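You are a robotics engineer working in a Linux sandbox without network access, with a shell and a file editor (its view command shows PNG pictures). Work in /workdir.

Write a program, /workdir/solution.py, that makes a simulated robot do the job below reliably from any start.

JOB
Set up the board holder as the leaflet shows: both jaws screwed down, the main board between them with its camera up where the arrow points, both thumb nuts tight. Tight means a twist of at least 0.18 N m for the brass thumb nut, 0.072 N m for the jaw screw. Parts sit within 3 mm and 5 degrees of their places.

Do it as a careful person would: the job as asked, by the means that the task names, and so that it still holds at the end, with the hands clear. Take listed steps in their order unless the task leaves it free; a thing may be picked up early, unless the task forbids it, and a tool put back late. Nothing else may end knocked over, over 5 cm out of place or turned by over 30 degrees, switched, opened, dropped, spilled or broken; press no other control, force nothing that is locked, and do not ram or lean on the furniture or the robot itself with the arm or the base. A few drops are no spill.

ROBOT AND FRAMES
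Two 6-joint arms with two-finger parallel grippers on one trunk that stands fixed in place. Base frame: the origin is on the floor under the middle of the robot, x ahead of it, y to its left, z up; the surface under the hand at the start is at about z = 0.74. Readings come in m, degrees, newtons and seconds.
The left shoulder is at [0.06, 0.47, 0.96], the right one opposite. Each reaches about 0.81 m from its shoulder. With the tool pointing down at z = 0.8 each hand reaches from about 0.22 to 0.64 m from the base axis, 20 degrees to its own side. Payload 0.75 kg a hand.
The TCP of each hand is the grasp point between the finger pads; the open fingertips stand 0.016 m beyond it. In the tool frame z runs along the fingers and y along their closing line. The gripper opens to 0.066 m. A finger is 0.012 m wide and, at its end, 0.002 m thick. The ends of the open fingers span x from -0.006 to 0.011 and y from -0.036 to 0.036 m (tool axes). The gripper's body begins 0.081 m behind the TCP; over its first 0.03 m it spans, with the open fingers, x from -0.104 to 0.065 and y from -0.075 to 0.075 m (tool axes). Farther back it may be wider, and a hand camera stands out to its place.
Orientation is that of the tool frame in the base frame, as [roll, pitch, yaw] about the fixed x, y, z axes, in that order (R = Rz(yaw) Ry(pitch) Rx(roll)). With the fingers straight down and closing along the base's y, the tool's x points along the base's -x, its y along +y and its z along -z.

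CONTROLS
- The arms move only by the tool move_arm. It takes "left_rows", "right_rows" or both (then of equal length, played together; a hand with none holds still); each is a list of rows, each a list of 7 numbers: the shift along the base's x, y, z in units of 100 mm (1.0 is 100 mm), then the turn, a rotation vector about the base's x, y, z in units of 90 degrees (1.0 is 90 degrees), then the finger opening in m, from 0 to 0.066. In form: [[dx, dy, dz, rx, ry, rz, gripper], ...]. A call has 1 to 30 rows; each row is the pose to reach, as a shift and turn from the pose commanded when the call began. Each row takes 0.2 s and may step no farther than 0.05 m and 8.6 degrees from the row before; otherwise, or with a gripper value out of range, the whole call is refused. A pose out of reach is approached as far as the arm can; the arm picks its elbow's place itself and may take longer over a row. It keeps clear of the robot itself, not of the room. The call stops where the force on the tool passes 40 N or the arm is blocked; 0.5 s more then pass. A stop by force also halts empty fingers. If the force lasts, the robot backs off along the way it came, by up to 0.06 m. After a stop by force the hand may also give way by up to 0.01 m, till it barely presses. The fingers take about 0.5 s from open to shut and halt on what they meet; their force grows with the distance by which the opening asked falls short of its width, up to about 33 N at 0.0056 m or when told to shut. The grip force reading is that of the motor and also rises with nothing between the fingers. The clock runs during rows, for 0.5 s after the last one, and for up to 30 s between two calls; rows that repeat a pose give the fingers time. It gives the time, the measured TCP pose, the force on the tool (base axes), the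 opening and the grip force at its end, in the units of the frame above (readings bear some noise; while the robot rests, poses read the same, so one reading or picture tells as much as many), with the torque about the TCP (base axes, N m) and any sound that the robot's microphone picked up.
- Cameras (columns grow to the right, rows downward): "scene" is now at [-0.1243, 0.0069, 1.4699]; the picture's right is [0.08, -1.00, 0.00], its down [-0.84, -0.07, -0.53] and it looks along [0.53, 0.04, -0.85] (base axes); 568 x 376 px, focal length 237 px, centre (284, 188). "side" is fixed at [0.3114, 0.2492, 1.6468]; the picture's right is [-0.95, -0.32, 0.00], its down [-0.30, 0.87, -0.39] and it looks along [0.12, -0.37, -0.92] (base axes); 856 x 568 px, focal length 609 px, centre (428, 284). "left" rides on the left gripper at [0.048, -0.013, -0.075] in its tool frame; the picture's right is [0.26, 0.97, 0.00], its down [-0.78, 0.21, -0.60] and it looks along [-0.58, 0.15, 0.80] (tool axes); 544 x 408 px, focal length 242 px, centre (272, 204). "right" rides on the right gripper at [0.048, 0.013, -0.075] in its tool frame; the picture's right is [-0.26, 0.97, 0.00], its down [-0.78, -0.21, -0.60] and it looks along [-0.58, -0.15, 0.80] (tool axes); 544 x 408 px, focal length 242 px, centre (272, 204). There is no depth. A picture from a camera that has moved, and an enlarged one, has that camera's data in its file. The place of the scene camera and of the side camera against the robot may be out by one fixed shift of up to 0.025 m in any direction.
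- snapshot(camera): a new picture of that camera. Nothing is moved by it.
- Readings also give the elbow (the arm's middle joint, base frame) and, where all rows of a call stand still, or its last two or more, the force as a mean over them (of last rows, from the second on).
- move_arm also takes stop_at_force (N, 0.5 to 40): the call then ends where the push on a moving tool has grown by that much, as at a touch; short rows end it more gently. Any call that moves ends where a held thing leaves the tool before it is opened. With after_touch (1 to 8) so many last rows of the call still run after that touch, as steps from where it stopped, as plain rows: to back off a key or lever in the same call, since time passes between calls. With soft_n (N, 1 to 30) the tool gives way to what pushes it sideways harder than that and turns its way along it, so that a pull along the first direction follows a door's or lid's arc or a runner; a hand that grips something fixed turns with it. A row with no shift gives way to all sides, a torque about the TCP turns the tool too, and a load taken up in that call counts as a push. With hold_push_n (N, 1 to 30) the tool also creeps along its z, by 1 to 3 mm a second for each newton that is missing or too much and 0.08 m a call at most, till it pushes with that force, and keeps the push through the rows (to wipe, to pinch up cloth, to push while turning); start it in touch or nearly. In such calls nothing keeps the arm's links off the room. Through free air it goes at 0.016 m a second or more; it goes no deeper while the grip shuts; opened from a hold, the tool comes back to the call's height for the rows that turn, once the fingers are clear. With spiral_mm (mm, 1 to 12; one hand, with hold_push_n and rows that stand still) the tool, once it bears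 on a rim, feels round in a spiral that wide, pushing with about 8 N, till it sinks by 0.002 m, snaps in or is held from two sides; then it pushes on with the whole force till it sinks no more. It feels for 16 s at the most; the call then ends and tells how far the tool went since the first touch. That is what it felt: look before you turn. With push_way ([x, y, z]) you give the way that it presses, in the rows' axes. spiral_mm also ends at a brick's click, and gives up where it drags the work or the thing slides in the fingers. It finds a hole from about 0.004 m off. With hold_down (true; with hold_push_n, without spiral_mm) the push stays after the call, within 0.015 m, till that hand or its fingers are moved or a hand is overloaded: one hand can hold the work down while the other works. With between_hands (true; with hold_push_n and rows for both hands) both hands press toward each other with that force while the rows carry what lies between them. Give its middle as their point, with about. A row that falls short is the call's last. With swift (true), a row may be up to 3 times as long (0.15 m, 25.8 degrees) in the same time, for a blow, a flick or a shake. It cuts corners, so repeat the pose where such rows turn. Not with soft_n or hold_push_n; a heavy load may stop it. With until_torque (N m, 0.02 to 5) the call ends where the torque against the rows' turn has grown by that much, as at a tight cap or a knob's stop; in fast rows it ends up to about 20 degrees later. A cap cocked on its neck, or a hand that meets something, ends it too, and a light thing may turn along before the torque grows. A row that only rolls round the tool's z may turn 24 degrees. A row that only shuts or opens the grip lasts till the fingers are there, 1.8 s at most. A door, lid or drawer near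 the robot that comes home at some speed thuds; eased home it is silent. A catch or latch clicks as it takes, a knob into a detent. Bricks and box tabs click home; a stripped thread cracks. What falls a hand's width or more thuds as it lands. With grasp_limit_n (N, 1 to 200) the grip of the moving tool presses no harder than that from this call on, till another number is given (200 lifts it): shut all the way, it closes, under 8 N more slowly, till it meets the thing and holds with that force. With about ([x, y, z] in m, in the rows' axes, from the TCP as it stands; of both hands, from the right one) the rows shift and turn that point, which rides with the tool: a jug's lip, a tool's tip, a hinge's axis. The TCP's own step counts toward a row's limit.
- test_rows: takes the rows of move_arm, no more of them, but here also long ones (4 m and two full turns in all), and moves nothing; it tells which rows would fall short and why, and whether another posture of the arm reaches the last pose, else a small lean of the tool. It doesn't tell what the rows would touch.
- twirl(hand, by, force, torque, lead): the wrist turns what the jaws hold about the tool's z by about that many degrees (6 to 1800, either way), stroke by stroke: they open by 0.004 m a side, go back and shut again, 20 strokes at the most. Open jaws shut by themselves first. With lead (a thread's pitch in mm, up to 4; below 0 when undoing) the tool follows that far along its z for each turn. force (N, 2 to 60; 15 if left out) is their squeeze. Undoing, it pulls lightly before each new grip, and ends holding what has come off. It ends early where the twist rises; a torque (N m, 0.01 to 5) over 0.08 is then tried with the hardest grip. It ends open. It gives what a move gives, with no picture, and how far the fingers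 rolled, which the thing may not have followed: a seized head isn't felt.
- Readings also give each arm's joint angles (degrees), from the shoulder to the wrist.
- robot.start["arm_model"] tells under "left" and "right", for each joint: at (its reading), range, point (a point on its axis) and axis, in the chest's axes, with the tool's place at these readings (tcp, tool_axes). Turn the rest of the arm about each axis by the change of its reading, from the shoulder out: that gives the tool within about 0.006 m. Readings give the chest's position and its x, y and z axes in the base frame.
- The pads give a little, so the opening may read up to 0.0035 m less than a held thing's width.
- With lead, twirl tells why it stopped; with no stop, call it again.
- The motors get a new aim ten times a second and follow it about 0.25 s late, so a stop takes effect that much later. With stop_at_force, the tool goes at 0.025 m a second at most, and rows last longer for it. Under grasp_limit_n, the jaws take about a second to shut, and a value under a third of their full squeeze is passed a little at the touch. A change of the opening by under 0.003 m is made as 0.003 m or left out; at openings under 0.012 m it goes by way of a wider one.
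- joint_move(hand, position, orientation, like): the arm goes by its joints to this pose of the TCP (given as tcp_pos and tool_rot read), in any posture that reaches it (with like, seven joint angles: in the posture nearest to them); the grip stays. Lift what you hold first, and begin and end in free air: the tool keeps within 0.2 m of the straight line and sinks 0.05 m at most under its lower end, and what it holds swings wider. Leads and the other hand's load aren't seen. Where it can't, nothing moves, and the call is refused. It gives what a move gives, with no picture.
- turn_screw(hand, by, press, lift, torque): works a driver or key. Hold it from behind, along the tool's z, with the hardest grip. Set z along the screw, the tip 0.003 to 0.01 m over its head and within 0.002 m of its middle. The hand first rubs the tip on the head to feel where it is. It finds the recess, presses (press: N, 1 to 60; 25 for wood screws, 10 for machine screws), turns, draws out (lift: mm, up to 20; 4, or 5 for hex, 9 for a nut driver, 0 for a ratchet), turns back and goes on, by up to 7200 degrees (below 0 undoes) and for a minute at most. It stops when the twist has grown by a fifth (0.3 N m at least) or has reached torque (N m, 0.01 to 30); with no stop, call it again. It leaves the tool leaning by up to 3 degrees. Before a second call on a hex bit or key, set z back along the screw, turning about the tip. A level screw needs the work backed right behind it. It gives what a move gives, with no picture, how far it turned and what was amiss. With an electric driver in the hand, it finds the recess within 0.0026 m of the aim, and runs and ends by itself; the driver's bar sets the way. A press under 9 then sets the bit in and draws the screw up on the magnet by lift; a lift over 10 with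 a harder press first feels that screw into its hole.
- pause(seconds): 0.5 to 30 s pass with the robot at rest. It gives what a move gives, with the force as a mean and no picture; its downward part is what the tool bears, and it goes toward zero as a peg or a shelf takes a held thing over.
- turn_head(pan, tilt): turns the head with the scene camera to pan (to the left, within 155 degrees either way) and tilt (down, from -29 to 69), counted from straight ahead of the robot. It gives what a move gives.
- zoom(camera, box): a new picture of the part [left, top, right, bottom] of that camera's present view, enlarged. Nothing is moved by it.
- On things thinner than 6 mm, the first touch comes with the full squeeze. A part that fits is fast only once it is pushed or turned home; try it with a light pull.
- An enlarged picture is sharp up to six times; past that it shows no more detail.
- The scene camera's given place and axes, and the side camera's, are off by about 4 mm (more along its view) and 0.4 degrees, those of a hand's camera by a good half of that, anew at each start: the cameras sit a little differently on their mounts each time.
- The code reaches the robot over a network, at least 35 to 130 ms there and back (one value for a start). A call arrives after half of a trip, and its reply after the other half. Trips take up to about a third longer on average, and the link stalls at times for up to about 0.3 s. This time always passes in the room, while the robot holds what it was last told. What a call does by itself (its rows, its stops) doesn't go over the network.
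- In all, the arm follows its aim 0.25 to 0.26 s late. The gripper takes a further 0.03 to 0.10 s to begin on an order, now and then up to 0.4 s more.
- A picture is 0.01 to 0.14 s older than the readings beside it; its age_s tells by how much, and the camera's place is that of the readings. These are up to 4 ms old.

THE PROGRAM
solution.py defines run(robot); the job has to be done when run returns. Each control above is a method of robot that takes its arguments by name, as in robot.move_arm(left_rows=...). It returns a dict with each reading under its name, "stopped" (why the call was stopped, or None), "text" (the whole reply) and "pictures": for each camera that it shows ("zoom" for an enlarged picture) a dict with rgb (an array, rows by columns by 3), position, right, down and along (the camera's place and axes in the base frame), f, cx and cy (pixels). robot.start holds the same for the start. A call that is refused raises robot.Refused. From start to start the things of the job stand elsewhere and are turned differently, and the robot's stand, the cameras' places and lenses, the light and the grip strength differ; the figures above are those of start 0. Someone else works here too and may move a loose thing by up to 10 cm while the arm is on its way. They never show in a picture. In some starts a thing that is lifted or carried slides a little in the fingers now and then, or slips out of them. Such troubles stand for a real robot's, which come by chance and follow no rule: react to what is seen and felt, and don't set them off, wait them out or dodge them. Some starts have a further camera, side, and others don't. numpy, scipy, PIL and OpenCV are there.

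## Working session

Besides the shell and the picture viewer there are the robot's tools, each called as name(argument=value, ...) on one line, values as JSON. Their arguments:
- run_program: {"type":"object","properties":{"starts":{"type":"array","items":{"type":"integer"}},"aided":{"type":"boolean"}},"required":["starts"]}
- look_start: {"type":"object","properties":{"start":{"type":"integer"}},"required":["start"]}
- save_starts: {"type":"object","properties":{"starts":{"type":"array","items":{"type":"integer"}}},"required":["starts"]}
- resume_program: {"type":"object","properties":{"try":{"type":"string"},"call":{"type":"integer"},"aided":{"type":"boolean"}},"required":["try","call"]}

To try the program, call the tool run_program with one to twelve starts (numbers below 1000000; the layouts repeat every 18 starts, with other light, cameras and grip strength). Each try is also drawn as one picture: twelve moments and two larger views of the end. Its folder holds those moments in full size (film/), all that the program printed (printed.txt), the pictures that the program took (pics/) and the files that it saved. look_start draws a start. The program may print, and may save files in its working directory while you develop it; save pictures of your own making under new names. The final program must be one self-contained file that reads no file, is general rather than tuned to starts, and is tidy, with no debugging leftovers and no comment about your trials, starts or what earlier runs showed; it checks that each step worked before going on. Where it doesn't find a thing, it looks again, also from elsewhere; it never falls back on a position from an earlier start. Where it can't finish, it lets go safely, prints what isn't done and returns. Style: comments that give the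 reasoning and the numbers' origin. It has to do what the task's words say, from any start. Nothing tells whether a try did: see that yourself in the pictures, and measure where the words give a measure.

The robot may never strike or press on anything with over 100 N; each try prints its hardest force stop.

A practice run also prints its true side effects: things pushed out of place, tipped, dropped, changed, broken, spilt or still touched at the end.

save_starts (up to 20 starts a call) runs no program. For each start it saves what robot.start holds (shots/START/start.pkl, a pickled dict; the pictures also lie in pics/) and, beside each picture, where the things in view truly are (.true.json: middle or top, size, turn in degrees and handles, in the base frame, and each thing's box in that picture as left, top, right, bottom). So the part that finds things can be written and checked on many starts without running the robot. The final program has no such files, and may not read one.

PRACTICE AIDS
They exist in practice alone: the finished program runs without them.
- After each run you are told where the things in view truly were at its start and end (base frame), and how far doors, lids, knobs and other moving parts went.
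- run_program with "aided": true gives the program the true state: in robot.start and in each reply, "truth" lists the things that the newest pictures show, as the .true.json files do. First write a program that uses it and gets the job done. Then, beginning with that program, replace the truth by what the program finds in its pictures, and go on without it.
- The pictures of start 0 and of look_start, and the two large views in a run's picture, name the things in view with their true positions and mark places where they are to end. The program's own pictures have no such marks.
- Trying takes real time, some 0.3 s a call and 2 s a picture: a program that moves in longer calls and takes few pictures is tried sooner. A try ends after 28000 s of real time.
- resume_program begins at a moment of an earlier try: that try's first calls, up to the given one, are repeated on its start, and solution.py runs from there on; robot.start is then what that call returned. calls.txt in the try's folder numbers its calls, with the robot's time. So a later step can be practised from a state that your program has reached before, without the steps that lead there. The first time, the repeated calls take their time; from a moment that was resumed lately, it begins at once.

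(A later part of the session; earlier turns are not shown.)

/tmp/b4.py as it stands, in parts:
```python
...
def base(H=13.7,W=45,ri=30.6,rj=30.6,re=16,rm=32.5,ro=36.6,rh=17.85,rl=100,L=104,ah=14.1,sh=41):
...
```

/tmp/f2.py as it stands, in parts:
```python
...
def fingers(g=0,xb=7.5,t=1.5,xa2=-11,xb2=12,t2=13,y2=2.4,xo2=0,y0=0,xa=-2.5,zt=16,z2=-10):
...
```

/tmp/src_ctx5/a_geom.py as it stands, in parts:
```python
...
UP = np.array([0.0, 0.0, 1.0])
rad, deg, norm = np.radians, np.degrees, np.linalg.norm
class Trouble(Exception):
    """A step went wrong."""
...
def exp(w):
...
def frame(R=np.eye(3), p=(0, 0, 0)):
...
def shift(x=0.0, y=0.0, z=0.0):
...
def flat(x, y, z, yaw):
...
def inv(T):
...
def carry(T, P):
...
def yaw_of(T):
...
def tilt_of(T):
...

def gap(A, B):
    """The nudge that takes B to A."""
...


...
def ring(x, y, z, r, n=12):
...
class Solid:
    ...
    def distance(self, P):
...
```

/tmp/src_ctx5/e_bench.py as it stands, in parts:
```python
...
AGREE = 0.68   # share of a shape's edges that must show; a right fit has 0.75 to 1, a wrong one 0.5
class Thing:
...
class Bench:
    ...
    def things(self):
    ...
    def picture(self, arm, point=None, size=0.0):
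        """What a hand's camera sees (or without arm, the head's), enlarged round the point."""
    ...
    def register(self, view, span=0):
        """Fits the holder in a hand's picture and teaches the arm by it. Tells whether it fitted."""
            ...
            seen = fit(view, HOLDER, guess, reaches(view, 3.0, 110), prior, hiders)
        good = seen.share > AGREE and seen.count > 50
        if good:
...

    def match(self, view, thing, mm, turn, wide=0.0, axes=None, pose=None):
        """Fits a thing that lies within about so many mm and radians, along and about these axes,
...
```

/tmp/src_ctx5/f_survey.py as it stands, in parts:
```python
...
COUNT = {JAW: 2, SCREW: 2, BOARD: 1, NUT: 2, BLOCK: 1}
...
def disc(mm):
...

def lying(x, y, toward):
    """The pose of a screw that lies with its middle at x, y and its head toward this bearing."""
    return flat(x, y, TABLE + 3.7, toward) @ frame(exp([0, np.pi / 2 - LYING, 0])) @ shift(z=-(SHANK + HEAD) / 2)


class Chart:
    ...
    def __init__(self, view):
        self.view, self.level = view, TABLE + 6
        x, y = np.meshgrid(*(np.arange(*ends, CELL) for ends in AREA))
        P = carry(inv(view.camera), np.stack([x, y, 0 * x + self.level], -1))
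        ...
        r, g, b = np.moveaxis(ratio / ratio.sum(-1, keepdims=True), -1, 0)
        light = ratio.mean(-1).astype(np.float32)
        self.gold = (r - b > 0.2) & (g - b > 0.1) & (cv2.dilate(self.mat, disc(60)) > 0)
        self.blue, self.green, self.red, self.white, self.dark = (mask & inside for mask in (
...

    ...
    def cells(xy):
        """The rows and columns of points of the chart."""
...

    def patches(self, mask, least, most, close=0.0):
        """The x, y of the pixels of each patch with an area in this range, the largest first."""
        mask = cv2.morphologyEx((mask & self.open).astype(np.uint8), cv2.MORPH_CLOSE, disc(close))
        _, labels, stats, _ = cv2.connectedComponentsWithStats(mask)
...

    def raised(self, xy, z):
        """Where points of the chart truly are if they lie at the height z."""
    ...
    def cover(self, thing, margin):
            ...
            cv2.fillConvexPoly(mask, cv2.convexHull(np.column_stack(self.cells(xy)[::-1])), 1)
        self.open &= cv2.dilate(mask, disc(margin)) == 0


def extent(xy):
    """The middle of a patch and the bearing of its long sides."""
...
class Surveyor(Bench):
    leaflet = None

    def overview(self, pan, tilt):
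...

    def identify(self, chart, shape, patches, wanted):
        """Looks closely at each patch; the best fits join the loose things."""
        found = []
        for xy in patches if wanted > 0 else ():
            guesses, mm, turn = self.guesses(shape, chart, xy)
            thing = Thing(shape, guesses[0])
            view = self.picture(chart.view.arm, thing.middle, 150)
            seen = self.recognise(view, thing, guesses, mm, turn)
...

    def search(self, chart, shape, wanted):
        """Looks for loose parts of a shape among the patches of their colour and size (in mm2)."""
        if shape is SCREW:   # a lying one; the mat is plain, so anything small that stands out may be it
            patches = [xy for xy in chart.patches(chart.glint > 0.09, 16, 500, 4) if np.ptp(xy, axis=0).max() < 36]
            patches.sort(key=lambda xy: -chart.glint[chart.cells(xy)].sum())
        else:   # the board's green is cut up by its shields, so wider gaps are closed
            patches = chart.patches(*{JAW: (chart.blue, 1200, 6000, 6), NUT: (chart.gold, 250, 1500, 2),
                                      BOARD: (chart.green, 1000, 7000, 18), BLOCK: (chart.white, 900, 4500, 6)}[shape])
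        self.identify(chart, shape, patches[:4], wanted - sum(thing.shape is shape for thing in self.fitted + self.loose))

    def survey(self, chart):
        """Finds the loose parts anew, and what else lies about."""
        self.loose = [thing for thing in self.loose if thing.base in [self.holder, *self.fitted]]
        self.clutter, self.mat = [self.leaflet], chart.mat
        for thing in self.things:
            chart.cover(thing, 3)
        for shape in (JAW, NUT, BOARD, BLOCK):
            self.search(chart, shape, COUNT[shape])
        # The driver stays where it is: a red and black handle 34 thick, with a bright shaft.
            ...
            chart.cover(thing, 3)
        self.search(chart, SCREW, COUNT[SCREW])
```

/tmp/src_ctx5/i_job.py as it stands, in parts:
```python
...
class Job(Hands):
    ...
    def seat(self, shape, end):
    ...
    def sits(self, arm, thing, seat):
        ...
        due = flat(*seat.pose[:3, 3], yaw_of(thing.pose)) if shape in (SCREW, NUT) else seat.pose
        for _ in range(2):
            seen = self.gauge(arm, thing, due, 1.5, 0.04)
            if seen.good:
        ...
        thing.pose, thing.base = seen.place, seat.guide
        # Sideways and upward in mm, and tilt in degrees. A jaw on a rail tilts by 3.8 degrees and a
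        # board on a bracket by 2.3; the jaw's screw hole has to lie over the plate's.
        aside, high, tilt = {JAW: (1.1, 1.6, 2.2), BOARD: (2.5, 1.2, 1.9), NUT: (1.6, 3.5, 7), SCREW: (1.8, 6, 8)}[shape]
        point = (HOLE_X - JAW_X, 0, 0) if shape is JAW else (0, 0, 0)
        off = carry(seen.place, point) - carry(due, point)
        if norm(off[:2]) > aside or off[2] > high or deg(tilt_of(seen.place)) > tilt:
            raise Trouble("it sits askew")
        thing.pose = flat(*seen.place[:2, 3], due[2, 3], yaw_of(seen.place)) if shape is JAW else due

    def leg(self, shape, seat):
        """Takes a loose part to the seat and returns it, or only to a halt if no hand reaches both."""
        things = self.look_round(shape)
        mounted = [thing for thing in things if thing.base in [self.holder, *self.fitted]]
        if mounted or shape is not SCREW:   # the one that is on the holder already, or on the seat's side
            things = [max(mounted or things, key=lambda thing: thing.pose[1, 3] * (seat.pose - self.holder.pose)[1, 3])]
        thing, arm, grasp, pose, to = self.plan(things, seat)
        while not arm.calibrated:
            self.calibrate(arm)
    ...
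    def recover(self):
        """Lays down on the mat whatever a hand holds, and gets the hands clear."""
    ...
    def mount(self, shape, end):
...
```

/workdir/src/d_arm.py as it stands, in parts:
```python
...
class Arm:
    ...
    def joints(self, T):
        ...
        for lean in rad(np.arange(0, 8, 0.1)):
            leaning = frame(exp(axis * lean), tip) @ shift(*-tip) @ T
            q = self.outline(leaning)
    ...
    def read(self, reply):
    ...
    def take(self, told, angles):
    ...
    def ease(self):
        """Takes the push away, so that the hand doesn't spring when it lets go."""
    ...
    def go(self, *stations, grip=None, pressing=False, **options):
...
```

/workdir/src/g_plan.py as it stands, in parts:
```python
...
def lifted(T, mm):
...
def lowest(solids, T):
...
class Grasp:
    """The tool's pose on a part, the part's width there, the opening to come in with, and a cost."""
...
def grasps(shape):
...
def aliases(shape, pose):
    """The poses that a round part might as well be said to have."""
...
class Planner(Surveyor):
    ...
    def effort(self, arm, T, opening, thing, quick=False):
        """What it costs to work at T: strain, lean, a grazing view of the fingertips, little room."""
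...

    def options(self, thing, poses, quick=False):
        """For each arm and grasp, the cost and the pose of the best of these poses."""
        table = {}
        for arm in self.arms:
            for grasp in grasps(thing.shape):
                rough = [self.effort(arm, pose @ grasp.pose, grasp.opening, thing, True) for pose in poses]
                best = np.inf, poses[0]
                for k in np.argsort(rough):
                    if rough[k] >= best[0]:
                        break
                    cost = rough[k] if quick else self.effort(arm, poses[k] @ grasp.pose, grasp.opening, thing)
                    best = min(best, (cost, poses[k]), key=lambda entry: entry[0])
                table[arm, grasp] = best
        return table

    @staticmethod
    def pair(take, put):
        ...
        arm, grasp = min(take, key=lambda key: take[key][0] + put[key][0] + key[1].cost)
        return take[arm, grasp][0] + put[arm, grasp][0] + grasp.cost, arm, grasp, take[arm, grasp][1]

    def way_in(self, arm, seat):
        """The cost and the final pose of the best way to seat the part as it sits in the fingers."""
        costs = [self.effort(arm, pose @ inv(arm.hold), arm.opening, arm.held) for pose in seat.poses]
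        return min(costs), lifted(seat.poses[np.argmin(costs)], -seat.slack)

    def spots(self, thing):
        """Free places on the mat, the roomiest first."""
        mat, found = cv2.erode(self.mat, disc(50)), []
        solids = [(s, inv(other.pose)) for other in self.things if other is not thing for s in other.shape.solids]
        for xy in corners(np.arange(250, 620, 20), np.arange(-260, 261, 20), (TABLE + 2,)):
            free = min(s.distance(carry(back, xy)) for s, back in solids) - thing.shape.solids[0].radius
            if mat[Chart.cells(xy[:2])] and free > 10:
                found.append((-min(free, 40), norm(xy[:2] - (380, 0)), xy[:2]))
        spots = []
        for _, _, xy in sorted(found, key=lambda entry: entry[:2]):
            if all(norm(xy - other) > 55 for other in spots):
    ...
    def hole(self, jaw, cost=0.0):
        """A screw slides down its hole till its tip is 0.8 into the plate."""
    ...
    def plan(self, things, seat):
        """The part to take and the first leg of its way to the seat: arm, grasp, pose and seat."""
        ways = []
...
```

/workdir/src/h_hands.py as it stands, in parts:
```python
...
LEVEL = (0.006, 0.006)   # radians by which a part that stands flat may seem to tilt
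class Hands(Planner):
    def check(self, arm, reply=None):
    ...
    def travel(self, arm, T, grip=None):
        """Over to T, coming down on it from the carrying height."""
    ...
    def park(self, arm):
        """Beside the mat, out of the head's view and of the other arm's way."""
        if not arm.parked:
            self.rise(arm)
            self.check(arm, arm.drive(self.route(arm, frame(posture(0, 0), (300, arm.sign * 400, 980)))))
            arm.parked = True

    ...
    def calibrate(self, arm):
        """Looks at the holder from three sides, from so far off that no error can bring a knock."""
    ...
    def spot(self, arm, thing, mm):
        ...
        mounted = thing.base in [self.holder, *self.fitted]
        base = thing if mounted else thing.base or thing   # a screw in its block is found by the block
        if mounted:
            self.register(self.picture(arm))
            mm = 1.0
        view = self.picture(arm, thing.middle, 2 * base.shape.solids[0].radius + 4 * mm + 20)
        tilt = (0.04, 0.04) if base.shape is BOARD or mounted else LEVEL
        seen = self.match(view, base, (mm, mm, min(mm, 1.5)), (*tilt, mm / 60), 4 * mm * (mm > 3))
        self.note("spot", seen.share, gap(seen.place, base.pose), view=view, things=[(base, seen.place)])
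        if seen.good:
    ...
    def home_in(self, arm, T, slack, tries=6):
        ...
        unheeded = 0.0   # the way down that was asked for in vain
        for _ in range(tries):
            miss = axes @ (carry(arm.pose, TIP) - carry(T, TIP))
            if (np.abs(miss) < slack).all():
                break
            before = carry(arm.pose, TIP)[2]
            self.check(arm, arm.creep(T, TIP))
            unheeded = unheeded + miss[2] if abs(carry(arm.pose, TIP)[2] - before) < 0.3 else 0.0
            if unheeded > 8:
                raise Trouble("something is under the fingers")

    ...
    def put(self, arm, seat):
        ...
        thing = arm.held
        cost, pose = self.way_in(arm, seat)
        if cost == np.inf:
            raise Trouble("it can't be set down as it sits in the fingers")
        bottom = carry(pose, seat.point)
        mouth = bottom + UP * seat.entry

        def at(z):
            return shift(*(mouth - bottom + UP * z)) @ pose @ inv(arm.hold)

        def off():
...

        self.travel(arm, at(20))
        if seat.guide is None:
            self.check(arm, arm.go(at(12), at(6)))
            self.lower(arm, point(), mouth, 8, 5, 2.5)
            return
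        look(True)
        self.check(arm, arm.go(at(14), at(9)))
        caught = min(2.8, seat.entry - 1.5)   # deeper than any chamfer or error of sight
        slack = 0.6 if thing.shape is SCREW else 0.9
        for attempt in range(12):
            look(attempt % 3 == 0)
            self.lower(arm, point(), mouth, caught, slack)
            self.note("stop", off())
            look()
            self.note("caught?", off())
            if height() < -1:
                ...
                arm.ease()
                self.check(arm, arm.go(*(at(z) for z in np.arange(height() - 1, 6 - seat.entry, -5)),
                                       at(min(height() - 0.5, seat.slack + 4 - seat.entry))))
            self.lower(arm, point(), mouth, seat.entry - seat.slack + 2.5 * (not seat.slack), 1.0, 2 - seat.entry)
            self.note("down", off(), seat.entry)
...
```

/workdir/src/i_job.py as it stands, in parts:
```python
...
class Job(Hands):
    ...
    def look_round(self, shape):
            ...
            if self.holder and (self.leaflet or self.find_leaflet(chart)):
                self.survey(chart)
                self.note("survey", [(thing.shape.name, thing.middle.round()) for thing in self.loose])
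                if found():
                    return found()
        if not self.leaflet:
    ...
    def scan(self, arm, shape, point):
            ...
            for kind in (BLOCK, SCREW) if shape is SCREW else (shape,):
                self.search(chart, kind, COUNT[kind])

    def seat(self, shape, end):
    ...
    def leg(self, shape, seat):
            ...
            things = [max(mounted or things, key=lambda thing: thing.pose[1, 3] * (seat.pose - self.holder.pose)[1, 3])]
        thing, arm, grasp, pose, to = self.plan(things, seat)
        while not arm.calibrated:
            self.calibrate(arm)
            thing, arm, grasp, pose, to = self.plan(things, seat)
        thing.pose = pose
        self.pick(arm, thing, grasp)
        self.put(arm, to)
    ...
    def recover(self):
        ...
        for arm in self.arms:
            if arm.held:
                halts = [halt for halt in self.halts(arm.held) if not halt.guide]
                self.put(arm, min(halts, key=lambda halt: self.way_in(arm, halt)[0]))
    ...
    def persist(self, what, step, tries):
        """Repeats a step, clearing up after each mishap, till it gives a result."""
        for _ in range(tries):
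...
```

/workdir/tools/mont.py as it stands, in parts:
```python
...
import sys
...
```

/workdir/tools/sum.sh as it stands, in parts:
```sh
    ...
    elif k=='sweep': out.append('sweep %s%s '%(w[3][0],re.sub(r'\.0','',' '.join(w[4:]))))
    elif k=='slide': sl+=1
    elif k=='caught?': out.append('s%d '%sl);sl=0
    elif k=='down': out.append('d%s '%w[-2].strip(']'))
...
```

View /tmp/a.png

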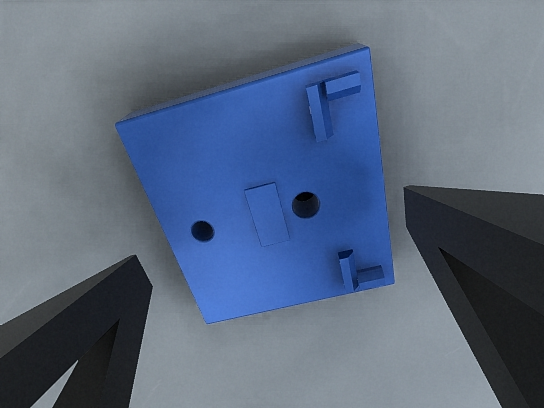

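```bash
cd /workdir && ls runs/047_start30/pics/ | grep png | sed -n 25,60p | tr '\n' ' '; rm -f /tmp/a.png; python - <<'E'
from PIL import Image
import glob
f=sorted(glob.glob('/workdir/runs/047_start30/film/*'))
print(f[-3:])
im=Image.open('/workdir/runs/047_start30/film.png');print(im.size)
w,h=im.size
im.crop((0,int(h*.55),w,h)).resize((1000,int(h*.45*1000/w))).save('/tmp/a.png')
E
```

```text
027_zoom.png 030_left.png 032_left.png 035_left.png 037_zoom.png 040_zoom.png 051_zoom.png 055_left.png 056_zoom.png 058_left.png 059_zoom.png 069_left.png 070_zoom.png 087_left.png 088_zoom.png 093_scene.png 094_zoom.png 095_zoom.png 096_zoom.png 097_zoom.png 098_zoom.png 099_zoom.png 100_zoom.png 103_right.png 105_right.png 108_right.png 111_zoom.png 113_zoom.png 128_zoom.png 138_scene.png 139_zoom.png 140_zoom.png 141_zoom.png 142_zoom.png 143_zoom.png 144_zoom.png ['/workdir/runs/047_start30/film/09_589s.png', '/workdir/runs/047_start30/film/10_597s.png', '/workdir/runs/047_start30/film/11_635s.png']
(1280, 1000)
```

View /tmp/a.png

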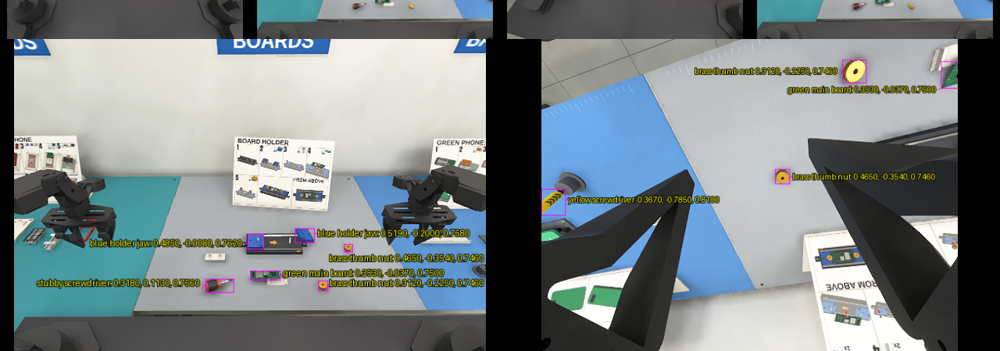

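```bash
cd /workdir && python - <<'E'
def edit(p,*pairs):
    s=open(p).read()
    for a,b in pairs:
        assert s.count(a)==1,(p,a,s.count(a))
        s=s.replace(a,b)
    open(p,'w').write(s)
edit('src/a_geom.py',('''def gap(A, B):''','''def swung(T, turn, point):
    """T turned by a rotation vector about a point, both in the outer axes."""
    return frame(exp(turn), point) @ shift(*-np.asarray(point)) @ T


def gap(A, B):'''))
edit('src/d_arm.py',('frame(exp(axis * lean), tip) @ shift(*-tip) @ T','swung(T, axis * lean, tip)'))
edit('src/f_survey.py',
('''def lying(x, y, toward):''','''def lying(x, y, toward, z=TABLE + 3.7):'''),
('flat(x, y, TABLE + 3.7, toward)','flat(x, y, z, toward)'),
('''        self.view, self.level = view, TABLE + 6
''','''        self.view, self.level, self.covers = view, TABLE + 6, []
'''),
('''        light = ratio.mean(-1).astype(np.float32)
''','''        self.light = light = ratio.mean(-1).astype(np.float32)
'''),
('''    def patches(self, mask, least, most, close=0.0):
        """The x, y of the pixels of each patch with an area in this range, the largest first."""
''','''    def patches(self, mask, least, most, close=0.0, upon=()):
        """The x, y of the pixels of each patch with an area in this range, the largest first. What
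        known things cover is left out, but for those that a part may lie upon."""
        for thing, covered in self.covers:
            mask = mask if thing in upon else mask & ~covered
'''),
('''        self.open &= cv2.dilate(mask, disc(margin)) == 0
''','''        self.covers.append((thing, cv2.dilate(mask, disc(margin)) > 0))
'''),
('''    leaflet = None
''','''    leaflet = chart = earlier = None   # the head's last chart, and the one from before the last lift
'''),
('''    def identify(self, chart, shape, patches, wanted):
        """Looks closely at each patch; the best fits join the loose things."""
        found = []
        for xy in patches if wanted > 0 else ():
            guesses, mm, turn = self.guesses(shape, chart, xy)
            thing = Thing(shape, guesses[0])
''','''    def tumbles(self, shape, chart, xy):
        """The same for a part that has fallen on or against the holder."""
        middle, centre = extent(xy)[0], shape.solids[0].middle
        half = 3.7 if shape is SCREW else centre[2]
        for z in np.arange(TABLE + DECK + 12, TABLE + half, -1):   # along the ray till it would rest on something
            point = np.r_[chart.raised(middle, z), z]
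            if any(solid.distance(carry(inv(thing.pose), point)) < half
                   for thing in [self.holder, *self.fitted] for solid in thing.shape.solids[:1]):
                break
        yaws = (0,) if shape is NUT else rad(np.arange(0, 360, 15))
        if shape is SCREW:
            return [lying(*point[:2] + way, yaw, z) for yaw in yaws
                    for way in ((0, 0), (3, 0), (-3, 0), (0, 3), (0, -3))], 2, (0.15,) * 3
        tilts = np.vstack([ring(0, 0, 0, rad(tilt), n) for tilt, n in ((0, 1), (15, 5), (32, 8))])
        return [frame(exp(tilt) @ exp(UP * yaw), point) @ shift(*-centre) for yaw in yaws for tilt in tilts], 6, (0.2,) * 3

    def identify(self, chart, shape, patches, wanted, fallen):
        """Looks closely at each patch; the best fits join the loose things."""
        found = []
        for xy in patches if wanted > 0 else ():
            guesses, mm, turn = (self.tumbles if fallen else self.guesses)(shape, chart, xy)
            thing = Thing(shape, guesses[0], self.holder if fallen else None)
'''),
('''    def search(self, chart, shape, wanted):
        """Looks for loose parts of a shape among the patches of their colour and size (in mm2)."""
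        if shape is SCREW:   # a lying one; the mat is plain, so anything small that stands out may be it
            patches = [xy for xy in chart.patches(chart.glint > 0.09, 16, 500, 4) if np.ptp(xy, axis=0).max() < 36]
            patches.sort(key=lambda xy: -chart.glint[chart.cells(xy)].sum())
        else:   # the board's green is cut up by its shields, so wider gaps are closed
            patches = chart.patches(*{JAW: (chart.blue, 1200, 6000, 6), NUT: (chart.gold, 250, 1500, 2),
                                      BOARD: (chart.green, 1000, 7000, 18), BLOCK: (chart.white, 900, 4500, 6)}[shape])
        self.identify(chart, shape, patches[:4], wanted - sum(thing.shape is shape for thing in self.fitted + self.loose))
''','''    def search(self, chart, shape, fallen=False):
        """Looks for the missing parts of a shape among the patches of their colour and size (in mm2)."""
        upon = [thing for thing in [self.holder, *self.fitted] if thing.shape is not shape] * fallen
        if shape is SCREW:   # a lying one: anything small that stands out from the mat, or is new on the holder
            odd = np.abs(chart.light - self.earlier.light) if fallen else chart.glint
            patches = [xy for xy in chart.patches(odd > 0.09, 16, 500, 4, upon) if np.ptp(xy, axis=0).max() < 36]
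            patches.sort(key=lambda xy: -odd[chart.cells(xy)].sum())
        else:   # the board's green is cut up by its shields, so wider gaps are closed
            patches = chart.patches(*{JAW: (chart.blue, 1200, 6000, 6), NUT: (chart.gold, 250, 1500, 2),
                                      BOARD: (chart.green, 1000, 7000, 18), BLOCK: (chart.white, 900, 4500, 6)}[shape], upon)
        missing = COUNT[shape] - sum(thing.shape is shape for thing in self.fitted + self.loose)
        self.identify(chart, shape, patches[:4], missing, fallen)
'''),
('''        self.clutter, self.mat = [self.leaflet], chart.mat
''','''        self.clutter, self.chart = [self.leaflet], chart
'''),
('self.search(chart, shape, COUNT[shape])','self.search(chart, shape)'),
('self.search(chart, SCREW, COUNT[SCREW])','self.search(chart, SCREW)'),
)
edit('src/g_plan.py',
('cv2.erode(self.mat, disc(50))','cv2.erode(self.chart.mat, disc(50))'),
('''    def options(self, thing, poses, quick=False):
        """For each arm and grasp, the cost and the pose of the best of these poses."""
        table = {}
        for arm in self.arms:
            for grasp in grasps(thing.shape):
                rough = [self.effort(arm, pose @ grasp.pose, grasp.opening, thing, True) for pose in poses]
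                best = np.inf, poses[0]
                for k in np.argsort(rough):
                    if rough[k] >= best[0]:
                        break
                    cost = rough[k] if quick else self.effort(arm, poses[k] @ grasp.pose, grasp.opening, thing)
                    best = min(best, (cost, poses[k]), key=lambda entry: entry[0])
                table[arm, grasp] = best
        return table
''','''    def cheapest(self, arm, grasp, thing, poses, extras=0.0, quick=False):
        """The least cost of having a part at one of these poses in this grasp, and which pose that is."""
        extras, best = np.broadcast_to(extras, len(poses)), (np.inf, 0)
        rough = extras + [self.effort(arm, pose @ grasp.pose, grasp.opening, thing, True) for pose in poses]
        for k in np.argsort(rough):
            if rough[k] >= best[0]:
                break
            cost = rough[k] if quick else extras[k] + self.effort(arm, poses[k] @ grasp.pose, grasp.opening, thing)
            best = min(best, (cost, k))
        return best

    def options(self, thing, poses, quick=False):
        """That for each arm and grasp."""
        return {(arm, grasp): self.cheapest(arm, grasp, thing, poses, quick=quick)
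                for arm in self.arms for grasp in grasps(thing.shape)}
'''),
('''        return take[arm, grasp][0] + put[arm, grasp][0] + grasp.cost, arm, grasp, take[arm, grasp][1]

    def way_in(self, arm, seat):
        """The cost and the final pose of the best way to seat the part as it sits in the fingers."""
        costs = [self.effort(arm, pose @ inv(arm.hold), arm.opening, arm.held) for pose in seat.poses]
        return min(costs), lifted(seat.poses[np.argmin(costs)], -seat.slack)
''','''        return take[arm, grasp][0] + put[arm, grasp][0] + grasp.cost, arm, grasp, take[arm, grasp][1]

    def way_in(self, arm, seat, among=None):
        """The best way to seat the part as it sits in the fingers: its cost, the seat's pose that it
        goes by, and the part's. That may tilt a little, since the part can swing between the pads
        and rights itself once it is let go; on the mat a screw may even be left to topple."""
        thing, ways = arm.held, []
        step = rad((2.0, 4.0, 7.0, 30.0)[2 * (seat.guide is None) + (thing.shape is SCREW)])
        for pose in among or seat.poses:
            for k in range(-3, 4):
                tilted = swung(pose, (pose @ inv(arm.hold))[:3, 1] * k * step, carry(pose, seat.point))
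                rise = 0.0 if seat.guide else TABLE - lowest(thing.shape.solids, tilted)
                ways.append((2.0 * k * k, pose, lifted(tilted, rise)))
        extras, poses, tilted = zip(*ways)
        cost, k = self.cheapest(arm, Grasp(inv(arm.hold), arm.width, arm.opening), thing, tilted, extras)
        return cost, poses[k], lifted(tilted[k], -seat.slack)
'''),
('''        """The part to take and the first leg of its way to the seat: arm, grasp, pose and seat."""''',
 '''        """The part to take and the first leg of its way to the seat: arm, grasp, alias and seat."""'''),
)
edit('src/h_hands.py',
('''        base = thing if mounted else thing.base or thing   # a screw in its block is found by the block
        if mounted:
            self.register(self.picture(arm))
            mm = 1.0
''','''        base = thing if mounted else thing.base or thing   # a screw in its block is found by the block
        if mounted:
            self.register(self.picture(arm))
            mm = 1.0 if thing.base in self.fitted else mm
'''),
('''        tilt = (0.04, 0.04) if base.shape is BOARD or mounted else LEVEL
        seen = self.match(view, base, (mm, mm, min(mm, 1.5)), (*tilt, mm / 60), 4 * mm * (mm > 3))
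''','''        tilt = (0.06, 0.06) if base.shape is BOARD or mounted else LEVEL
        seen = self.match(view, base, (mm, mm, mm if mounted else min(mm, 1.5)), (*tilt, mm / 60), 4 * mm * (mm > 3))
'''),
('''        cost, pose = self.way_in(arm, seat)
        if cost == np.inf:
            raise Trouble("it can't be set down as it sits in the fingers")
        bottom = carry(pose, seat.point)
        mouth = bottom + UP * seat.entry

        def at(z):
            return shift(*(mouth - bottom + UP * z)) @ pose @ inv(arm.hold)
''','''        _, chosen, pose = self.way_in(arm, seat)
        mouth = carry(pose, seat.point) + UP * seat.entry

        def at(*heights):
            cost, _, pose = self.way_in(arm, seat, [chosen])
            if cost == np.inf:
                raise Trouble("it can't be set down as it sits in the fingers")
            return [shift(*(mouth - carry(pose, seat.point) + UP * z)) @ pose @ inv(arm.hold) for z in heights]
'''),
('''        self.travel(arm, at(20))
        if seat.guide is None:
            self.check(arm, arm.go(at(12), at(6)))
''','''        self.travel(arm, *at(20))
        if seat.guide is None:
            self.check(arm, arm.go(*at(12, 6)))
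'''),
('''        self.check(arm, arm.go(at(14), at(9)))
''','''        self.check(arm, arm.go(*at(14, 9)))
'''),
('''            look(attempt % 3 == 0)
''','''            look(attempt % 3 == 0)
            if norm(gap(*at(0), arm.pose)[3:]) > rad(3):   # it has swung between the pads
                self.check(arm, arm.go(*at(14, 12, 9)))
                look(True)
'''),
('''                self.check(arm, arm.go(*(at(z) for z in np.arange(height() - 1, 6 - seat.entry, -5)),
                                       at(min(height() - 0.5, seat.slack + 4 - seat.entry))))
''','''                self.check(arm, arm.go(*at(*np.arange(height() - 1, 6 - seat.entry, -5),
                                           min(height() - 0.5, seat.slack + 4 - seat.entry))))
'''),
)
edit('src/i_job.py',
('''                self.survey(chart)
''','''                self.survey(chart)
                if self.earlier:
                    self.search(chart, shape, fallen=True)
'''),
('''                self.search(chart, kind, COUNT[kind])
''','''                self.search(chart, kind)
            if shape is not SCREW:
                self.search(chart, shape, fallen=True)
'''),
('''        thing, arm, grasp, pose, to = self.plan(things, seat)
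        while not arm.calibrated:
            self.calibrate(arm)
            thing, arm, grasp, pose, to = self.plan(things, seat)
        thing.pose = pose
''','''        thing, arm, grasp, alias, to = self.plan(things, seat)
        while not arm.calibrated:
            self.calibrate(arm)
            thing, arm, grasp, alias, to = self.plan(things, seat)
        thing.pose, self.earlier = aliases(shape, thing.pose)[alias], self.chart
'''),
('''            if arm.held:
                halts''','''            if not arm.parked:
                arm.ease()
            if arm.held:
                halts'''),
('''        for _ in range(tries):
            try:
                self.recover()
                result = step()
                if result:
                    return result
            except Trouble as trouble:
                print("The %s: %s." % (what, trouble))
''','''        troubles = []
        while tries and not (len(troubles) > 3 and len(set(troubles[-4:])) == 1):
            tries -= 1
            try:
                self.recover()
                result = step()
                if result:
                    return result
            except Trouble as trouble:
                troubles.append(str(trouble))
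                print("The %s: %s." % (what, trouble))
'''),
('''        """Repeats a step, clearing up after each mishap, till it gives a result."""''',
 '''        """Repeats a step, clearing up after each mishap, till it gives a result or keeps failing alike."""'''),
)
E
grep -n "earlier" src/*.py | cut -c1-140
```

```text
src/f_survey.py:106:    leaflet = chart = earlier = None   # the head's last chart, and the one from before the last lift
src/f_survey.py:205:            odd = np.abs(chart.light - self.earlier.light) if fallen else chart.glint
src/i_job.py:30:                if self.earlier:
src/i_job.py:101:        thing.pose, self.earlier = aliases(shape, thing.pose)[alias], self.chart
```

```bash
cd /workdir && python - <<'E'
p='src/f_survey.py';s=open(p).read()
a='''            return [lying(*point[:2] + way, yaw, z) for yaw in yaws
                    for way in ((0, 0), (3, 0), (-3, 0), (0, 3), (0, -3))], 2, (0.15,) * 3
'''
b='''            poses = [lying(*point[:2] + way, yaw, z) for yaw in yaws for way in ((0, 0), (3, 0), (-3, 0), (0, 3), (0, -3))]
            holes = [self.holder.pose @ shift(x, 0, PLATE - 0.8) for x in (-HOLE_X, HOLE_X)]
            return poses + [hole for hole in holes if norm((hole[:3, 3] - point)[:2]) < 15], 2, (0.15,) * 3
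'''
assert a in s;open(p,'w').write(s.replace(a,b))
E
cat > probe.py <<'E'
def probe(job,arm,seat):
    arm.held=None;arm.read(job.robot.start);arm.commanded=arm.told[:3,:3];arm.goal=arm.q;arm.lag=0*arm.lag;arm.parked=False
    job.earlier=True
    job.mount(*job.todo[0])
E
echo /workdir/runs/047_start30/ck112_put.pkl > resume.txt; df -h /workdir | tail -1
```

```text
/dev/vda        252G  3.0G   79G   4% /
```

resume_program(try="047_start30", call=114)

```text
start 30: the program ran to its end; ended at 235 s after 123 calls; force stops 0; side effects: none; picture: runs/057_start30/film.png
truly, at the start (base frame, m): blue holder jaw middle [0.602, 0.032, 0.748], turned 60.0 degrees; blue holder jaw middle [0.588, -0.264, 0.748], turned 55.0 degrees; green main board middle [0.353, -0.037, 0.75], turned -89.0 degrees; jaw screw middle [0.42, 0.155, 0.755], turned -90.0 degrees; jaw screw middle [0.42, 0.119, 0.755], turned -90.0 degrees; brass thumb nut middle [0.312, -0.225, 0.746], turned -120.0 degrees; brass thumb nut middle [0.465, -0.354, 0.746], turned -108.0 degrees; stubby screwdriver middle [0.318, 0.113, 0.756], turned -69.0 degrees
truly, at the end (base frame, m): blue holder jaw middle [0.485, -0.008, 0.762], turned 89.0 degrees; blue holder jaw middle [0.485, -0.147, 0.762], turned -90.0 degrees; green main board middle [0.353, -0.037, 0.75], turned -89.0 degrees; jaw screw middle [0.42, 0.155, 0.755], turned -90.0 degrees; jaw screw middle [0.42, 0.119, 0.755], turned -90.0 degrees; brass thumb nut middle [0.312, -0.225, 0.746], turned -120.0 degrees; brass thumb nut middle [0.465, -0.354, 0.746], turned -108.0 degrees; leaflet middle [0.781, -0.127, 0.873], turned -96.0 degrees; stubby screwdriver middle [0.318, 0.113, 0.756], turned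 -69.0 degrees
The jaw: it sits askew.
```

```bash
cd /workdir && grep -v step runs/057_start30/log.txt | cut -c1-150 | head -40
```

```text
c112 == mount jaw 1 t=0/66
c127 survey nut(320,-236,746) nut(474,-365,746) ard(359,-49,747) ock(427,126,746) rew(427,108,752) rew(427,144,752) jaw(533,-212,749)
c127 plan 0.15 right 60 True
c127 == pick right jaw (h-76 l-10) t=130/90
c129 reg r True [1.7 1.8 1.0 0.2 0.2 0.0] (h-76 l-8)
c130 spot 1.00 [-6.7 2.0 5.5 0.5 0.5 0.3] #1
c132 reg r True [-0.06 0.13 -0.02 0.03 0.10 -0.01] (h-76 l-12)
c133 spot 1.00 [0.07 0.14 -0.09 0.11 0.08 0.04] #2
c142 grip [0.3 -0.9 0.8 -0.1 -0.2 -0.3] 59.60 31.70
c144 held 1.00 242 [0.1 -0.7 0.2 -1.0 -0.6 -2.2] #3
c144 == put right [492.2 -157.5 753.8] t=162/107
c147 reg r False [0.00 0.00 0.00 0.00 0.00 0.00] (h-87 l9) #4
c148 held 0.99 239 [0.04 0.02 0.08 0.27 0.05 0.01] #5
c150 reg r False [0.00 0.00 0.00 0.00 0.00 0.00] (h-88 l9) #6
c151 held 0.98 238 [-0.11 -0.10 -0.14 -0.16 -0.22 0.14] #7
c161 stop [-1.1 -0.8 -5.2]
c162 reg r False [0.00 0.00 0.00 0.00 0.00 0.00] (h-88 l8) #8
c163 held 1.00 243 [0.06 0.07 0.07 0.10 0.19 -0.09] #9
c163 caught? [-0.5 -0.1 -5.4]
c171 down [-0.6 -0.8 -27.6] 27.20
c174 == sits right jaw [492.2 -157.5 753.8] t=185/129
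c175 reg r True [-0.14 0.02 0.22 -0.15 0.00 -0.02] (h-88 l9)
c176 gauge 0.76 [0.4 -0.1 1.2 1.0 2.1 -0.1] #10
c176 !! sits it sits askew
c187 survey jaw(493,-158,761) nut(320,-236,746) nut(474,-365,746) ard(359,-49,747) ock(427,126,746) rew(427,108,751) rew(427,144,751)
c187 plan -0.30 right 58 True
c187 == pick right jaw (h0 l-2) t=193/140
c189 reg r True [-0.25 -0.32 0.11 0.12 -0.11 -0.06] (h0 l-2)
c190 spot 0.99 [-0.5 -0.6 -1.8 -1.0 -1.9 0.3] #11
c192 reg r True [0.14 -0.40 0.13 0.04 -0.08 0.01] (h0 l0)
c193 spot 0.99 [-0.05 0.13 0.07 0.29 -0.02 0.08] #12
c197 grip [0.14 0.40 -0.27 -0.19 0.20 -0.42] 57.20 32.10
c199 held 1.00 192 [-0.21 -0.14 0.22 0.12 0.26 0.42] #13
c199 == put right [492.2 -157.5 753.8] t=208/150
c202 reg r True [0.19 0.18 -0.10 0.02 -0.03 0.02] (h0 l0)
c203 held 1.00 192 [0.04 0.02 -0.11 0.01 -0.23 -0.04] #14
c205 reg r True [-0.05 -0.21 0.02 -0.01 0.00 -0.02] (h0 l0)
c206 held 1.00 192 [0.00 -0.00 -0.00 0.04 -0.01 0.01] #15
c218 stop [-0.1 -0.2 -3.0]
c219 reg r True [-0.11 -0.04 0.05 0.01 -0.00 0.01] (h0 l0)
```

```bash
cd /workdir && rm -f /tmp/a.png; python tools/mont.py /tmp/a.png 2 0.9 runs/057_start30/d006.jpg runs/057_start30/d010.jpg
```

```text
(no output)
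```

View /tmp/a.png

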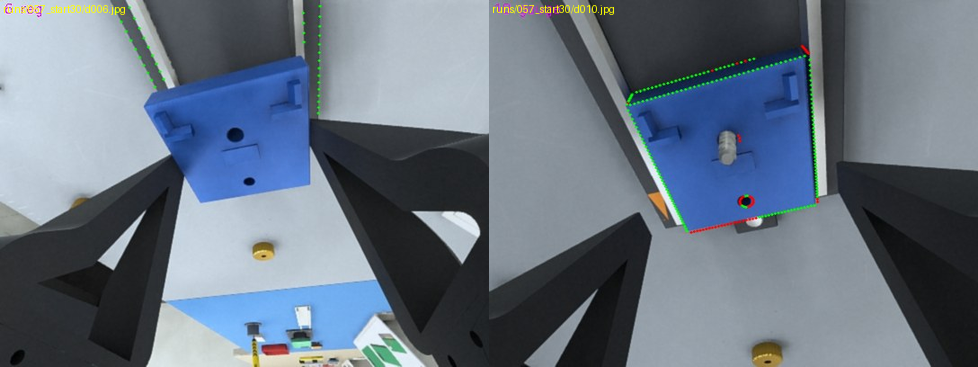

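```bash
cd /workdir && cat > tools/ed.py <<'E'
def edit(p,*pairs):
    p='/workdir/src/'+p;s=open(p).read()
    for a,b in pairs:
        assert s.count(a)==1,(p,a,s.count(a))
        s=s.replace(a,b)
    open(p,'w').write(s)
def swap(p,a,b,new):
    p='/workdir/src/'+p;s=open(p).read();i=s.index(a);j=s.index(b,i) if b else len(s)
    open(p,'w').write(s[:i]+new+s[j:])
E
python - <<'E'
exec(open('/workdir/tools/ed.py').read())
edit('e_bench.py',('seen.share > AGREE and seen.count > 50','seen.share > AGREE and seen.count > (50 if span else 25)'))
swap('i_job.py','        for _ in range(2):\n            seen = self.gauge','    def leg(','''        # Sideways and upward in mm, and tilt in degrees. A jaw on a rail tilts by 3.8 degrees and a
        # board on a bracket by 2.3; the jaw's screw hole has to lie over the plate's.
        aside, high, tilt = {JAW: (1.1, 1.6, 2.2), BOARD: (2.5, 1.2, 1.9), NUT: (1.6, 3.5, 7), SCREW: (1.8, 6, 8)}[shape]
        point = (HOLE_X - JAW_X, 0, 0) if shape is JAW else (0, 0, 0)
        for again in range(3):
            if again:   # from higher up, more of the holder shows
                self.check(arm, arm.go(lifted(arm.pose, 20)))
            seen = self.gauge(arm, thing, due, 1.5 + again, 0.04)
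            if seen.good:
                thing.pose, thing.base = seen.place, seat.guide
                off = carry(seen.place, point) - carry(due, point)
                if norm(off[:2]) < aside and off[2] < high and deg(tilt_of(seen.place)) < tilt:
                    thing.pose = flat(*seen.place[:2, 3], due[2, 3], yaw_of(seen.place)) if shape is JAW else due
                    return
        raise Trouble("it sits askew" if thing.base else "it isn't to be seen in its place")

''')
edit('h_hands.py',
('''                look(True)
            self.lower(arm, point(), mouth, caught, slack)
''','''                look(True)
            # Where the first tries miss, the sight may be out: the later ones spiral round the mouth.
            around = exp(UP * 2.4 * attempt)[0] * slack * np.sqrt(max(0, attempt - 2))
            self.lower(arm, point(), mouth + around, caught, slack)
'''),
('''                self.lower(arm, point(), mouth, caught, slack)
            if height() < -caught:
                break
''','''                self.lower(arm, point(), mouth + around, caught, slack)
            if height() < -caught:
                mouth += around
                break
'''))
E
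sed -i "s/elif k=='slide': sl+=1/elif k=='stop': sl+=1/; s/elif k=='caught?': out.append('s%d '%sl);sl=0/elif k=='caught?': out.append('c')/" tools/sum.sh; rm probe.py
```

```text
(no output)
```

run_program(starts=[11,14,15,16])

```text
start 11: the program ran to its end; ended at 297 s after 221 calls; force stops 0; side effects: none; picture: runs/058_start11/film.png
truly, at the start (base frame, m): blue holder jaw middle [0.588, 0.125, 0.748], turned -94.0 degrees; blue holder jaw middle [0.637, -0.33, 0.748], turned -6.0 degrees; green main board middle [0.41, -0.015, 0.748], turned -108.0 degrees; jaw screw middle [0.504, 0.086, 0.743], turned -147.0 degrees; jaw screw middle [0.52, 0.119, 0.755], turned -90.0 degrees; brass thumb nut middle [0.531, -0.25, 0.746], turned -55.0 degrees; brass thumb nut middle [0.467, -0.237, 0.746], turned -107.0 degrees; yellow screwdriver middle [0.468, -0.785, 0.81], turned 137.0 degrees; stubby screwdriver middle [0.438, 0.161, 0.756], turned -67.0 degrees; green back cover middle [0.585, -0.972, 0.766], turned -90.0 degrees
truly, at the end (base frame, m): blue holder jaw middle [0.488, 0.263, 0.748], turned -31.0 degrees; blue holder jaw middle [0.637, -0.33, 0.748], turned -6.0 degrees; green main board middle [0.41, -0.015, 0.748], turned -108.0 degrees; jaw screw middle [0.504, 0.086, 0.743], turned -147.0 degrees; jaw screw middle [0.52, 0.119, 0.755], turned -90.0 degrees; brass thumb nut middle [0.531, -0.25, 0.746], turned -55.0 degrees; brass thumb nut middle [0.467, -0.237, 0.746], turned -107.0 degrees; stubby screwdriver middle [0.438, 0.161, 0.756], turned -67.0 degrees; yellow screwdriver middle [0.468, -0.785, 0.81], turned 137.0 degrees
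The jaw: it can't be set down as it sits in the fingers.
The jaw: it can't be set down as it sits in the fingers.
The jaw: it can't be set down as it sits in the fingers.
The jaw: it can't be set down as it sits in the fingers.
Giving up, as the jaw can't be done. Not done: jaw, jaw, screw, screw, board, thumb nut, thumb nut.

start 14: the program ran to its end; ended at 77 s after 68 calls; force stops 0; side effects: none; picture: runs/058_start14/film.png
truly, at the start (base frame, m): blue holder jaw middle [0.543, 0.156, 0.748], turned 21.0 degrees; blue holder jaw middle [0.545, -0.291, 0.748], turned -19.0 degrees; green main board middle [0.385, -0.151, 0.748], turned -89.0 degrees; jaw screw middle [0.47, 0.155, 0.755], turned -90.0 degrees; jaw screw middle [0.453, 0.043, 0.743], turned 9.0 degrees; brass thumb nut middle [0.467, -0.216, 0.746], turned -99.0 degrees; brass thumb nut middle [0.562, -0.374, 0.746], turned -98.0 degrees; stubby screwdriver middle [0.374, 0.051, 0.756], turned -69.0 degrees; leaflet middle [0.721, -0.089, 0.873], turned -90.0 degrees
truly, at the end (base frame, m): blue holder jaw middle [0.543, 0.156, 0.748], turned 21.0 degrees; blue holder jaw middle [0.545, -0.291, 0.748], turned -19.0 degrees; green main board middle [0.385, -0.151, 0.748], turned -89.0 degrees; jaw screw middle [0.47, 0.155, 0.755], turned -90.0 degrees; jaw screw middle [0.453, 0.043, 0.743], turned 9.0 degrees; brass thumb nut middle [0.467, -0.216, 0.746], turned -99.0 degrees; brass thumb nut middle [0.562, -0.374, 0.746], turned -98.0 degrees; stubby screwdriver middle [0.374, 0.051, 0.756], turned -69.0 degrees; yellow screwdriver middle [0.417, -0.785, 0.81], turned 137.0 degrees
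The jaw: no hand can take it there.
The jaw: no hand can take it there.
The jaw: no hand can take it there.
The jaw: no hand can take it there.
Giving up, as the jaw can't be done. Not done: jaw, jaw, screw, screw, board, thumb nut, thumb nut.

start 15: the program ran to its end; ended at 2682 s after 2110 calls; force stops 0; side effects: none; picture: runs/058_start15/film.png
truly, at the start (base frame, m): blue holder jaw middle [0.625, 0.121, 0.748], turned -156.0 degrees; blue holder jaw middle [0.59, -0.319, 0.748], turned -2.0 degrees; green main board middle [0.453, -0.169, 0.742], turned -121.0 degrees; jaw screw middle [0.52, 0.155, 0.755], turned -90.0 degrees; jaw screw middle [0.52, 0.119, 0.755], turned -90.0 degrees; brass thumb nut middle [0.46, -0.258, 0.746], turned -113.0 degrees; brass thumb nut middle [0.393, -0.279, 0.746], turned -65.0 degrees; stubby screwdriver middle [0.437, 0.108, 0.756], turned -98.0 degrees
truly, at the end (base frame, m): blue holder jaw middle [0.585, -0.009, 0.762], turned 90.0 degrees; blue holder jaw middle [0.585, -0.146, 0.762], turned -90.0 degrees; green main board middle [0.585, -0.078, 0.768], turned -90.0 degrees; jaw screw middle [0.585, -0.166, 0.759], turned -107.0 degrees; jaw screw middle [0.585, 0.01, 0.759], turned -7.0 degrees; brass thumb nut middle [0.585, -0.018, 0.773], turned 36.0 degrees; brass thumb nut middle [0.585, -0.138, 0.773], turned 74.0 degrees; stubby screwdriver middle [0.437, 0.108, 0.756], turned -98.0 degrees
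The jaw: the fingers didn't get hold of it.
The board: it sits askew.
The thumb nut: it can't be felt to be tight.

start 16: the program ran to its end; ended at 2802 s after 2047 calls; force stops 0; side effects: none; picture: runs/058_start16/film.png
truly, at the start (base frame, m): blue holder jaw middle [0.584, 0.278, 0.748], turned -176.0 degrees; blue holder jaw middle [0.599, -0.121, 0.748], turned 16.0 degrees; green main board middle [0.325, -0.026, 0.742], turned -100.0 degrees; jaw screw middle [0.42, 0.305, 0.755], turned -90.0 degrees; jaw screw middle [0.42, 0.269, 0.755], turned -90.0 degrees; brass thumb nut middle [0.314, -0.113, 0.746], turned -106.0 degrees; brass thumb nut middle [0.412, -0.202, 0.746], turned -55.0 degrees; stubby screwdriver middle [0.309, 0.194, 0.756], turned -61.0 degrees; leaflet middle [0.777, 0.147, 0.873], turned -87.0 degrees
truly, at the end (base frame, m): blue holder jaw middle [0.485, 0.142, 0.762], turned 90.0 degrees; blue holder jaw middle [0.485, 0.004, 0.762], turned -90.0 degrees; green main board middle [0.485, 0.073, 0.768], turned -90.0 degrees; jaw screw middle [0.485, -0.016, 0.759], turned 11.0 degrees; jaw screw middle [0.485, 0.161, 0.759], turned 103.0 degrees; brass thumb nut middle [0.485, 0.132, 0.773], turned -132.0 degrees; brass thumb nut middle [0.485, 0.013, 0.773], turned 76.0 degrees; yellow screwdriver middle [0.368, -0.635, 0.81], turned 137.0 degrees; stubby screwdriver middle [0.309, 0.194, 0.756], turned -61.0 degrees
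The thumb nut: it can't be felt to be tight.
The thumb nut: it can't be felt to be tight.
```

```bash
cd /workdir && tools/sum.sh runs/058*
```

```text
## runs/058_start11
c20 jaw -1 t=14/28: p14 p12 pick l (h176l-15) put-mat p10 pick l (h-100l46) put <<c90 !! put it can't be set down as it sits in the fingers>> put-mat p10 pick l (h-162l46) held0.70#9 put <<c129 !! put it can't be set down as it sits in the fingers>> put-mat p10 pick l (h-133l46) put <<c168 !! put it can't be set down as it sits in the fingers>> put-mat p10 pick l (h-131l46) put <<c204 !! put it can't be set down as it sits in the fingers>> <<c204 !! mount the jaw can't be done>> put-mat end t=296/296
## runs/058_start14
c20 jaw -1 t=13/29: <<c68 !! mount the jaw can't be done>> end t=70/136
## runs/058_start15
c18 jaw -1 t=13/21: p15 p13 pick l (h-66l28) put-mat p7 p6 pick r (h101l35) <<c95 !! pick the fingers didn't get hold of it>> p12 pick l (h-79l10) put-mat p9 pick l (h-119l-15) put-mat p6 pick r (h101l34) put cd-24.3 d-25.1 d-25.4 
c270 jaw 1 t=309/283: p-0 pick r (h87l10) put cd-27.9 
c324 screw 1 t=360/325: p9 pick l (h-119l34) put cd-7.1 p4 pick r (h-165l-43) put cd-6.9 sweep r[10 100 -20] run18 care10 .33 .45 .37 .94 .96 .85 .93 .94 .95 .97 
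c686 screw -1 t=853/736: p3 pick l (h-119l34) put cccd-8.1 sweep l[41 350 290] run35 care8 -.45 .91 .93 .93 .94 .97 .98 .98 
c1293 board 0 t=1546/1319: p2 pick r (h148l-14) put cd-3.1 gauge0.59#96 gauge0.54#97 <<c1359 !! sits it sits askew>> p2 pick r (h0l20) put ccd-2.7 
c1436 thumb nut -1 t=1667/1431: p2 pick r (h0l-36) put cd-7.9 sweep r[35 70 10] <<c1844 !! tighten it can't be felt to be tight>> run35 care24  sweep r[35 70 10] run1 care2 T11 T12 
c1879 thumb nut 1 t=2310/1973: p0 pick r (h29l-14) put cd-8.8 sweep r[20 90 -30] run17 care9 T24 T3 end t=2682/2245
## runs/058_start16
c18 jaw -1 t=14/21: p-0 p-0 pick l (h93l0) put cd-27.4 
c81 jaw 1 t=83/81: p4 p4 pick r (h15l20) put-mat p1 pick r (h60l-27) put cd-27.2 
c180 screw 1 t=207/202: p1 pick l (h-165l20) put ccccd-7.3 sweep r[28 100 -10] run20 care10 T51 .31 .18 .51 .92 .87 .92 .84 .93 .93 .84 
c707 screw -1 t=854/782: p0 pick l (h29l0) put ccccccd-6.9 sweep l[10 350 170] run14 care7 T26 T31 .96 .97 .97 .98 .98 .98 .98 
c1084 board 0 t=1348/1218: p0 pick l (h-100l10) put ccd-4.8 
c1174 thumb nut -1 t=1424/1286: p0 pick l (h90l-14) put cd-8.6 sweep l[0 110 -70] <<c1462 !! tighten it can't be felt to be tight>> run11 care24 T19 T3 T26 T30 T1 sweep l[0 110 -70] <<c1632 !! tighten it can't be felt to be tight>> run1 care24 T10 T4 T1 T3 T5 T6 T6 sweep l[0 110 -70] run1 care20 T16 T6 T9 T10 
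c1767 thumb nut 1 t=2336/2072: p1 pick r (h-105l20) put cd-7.3 sweep l[28 10 -100] <<c2003 STOP stopped in row 9 (left hand): the held thing left the tool; the commanded pose is now the measured >> <<c2027 STOP stopped in row 9 (left hand): the held thing left the tool; the commanded pose is now the measured >> run18 care17 T6 T7 end t=2801/2431
```

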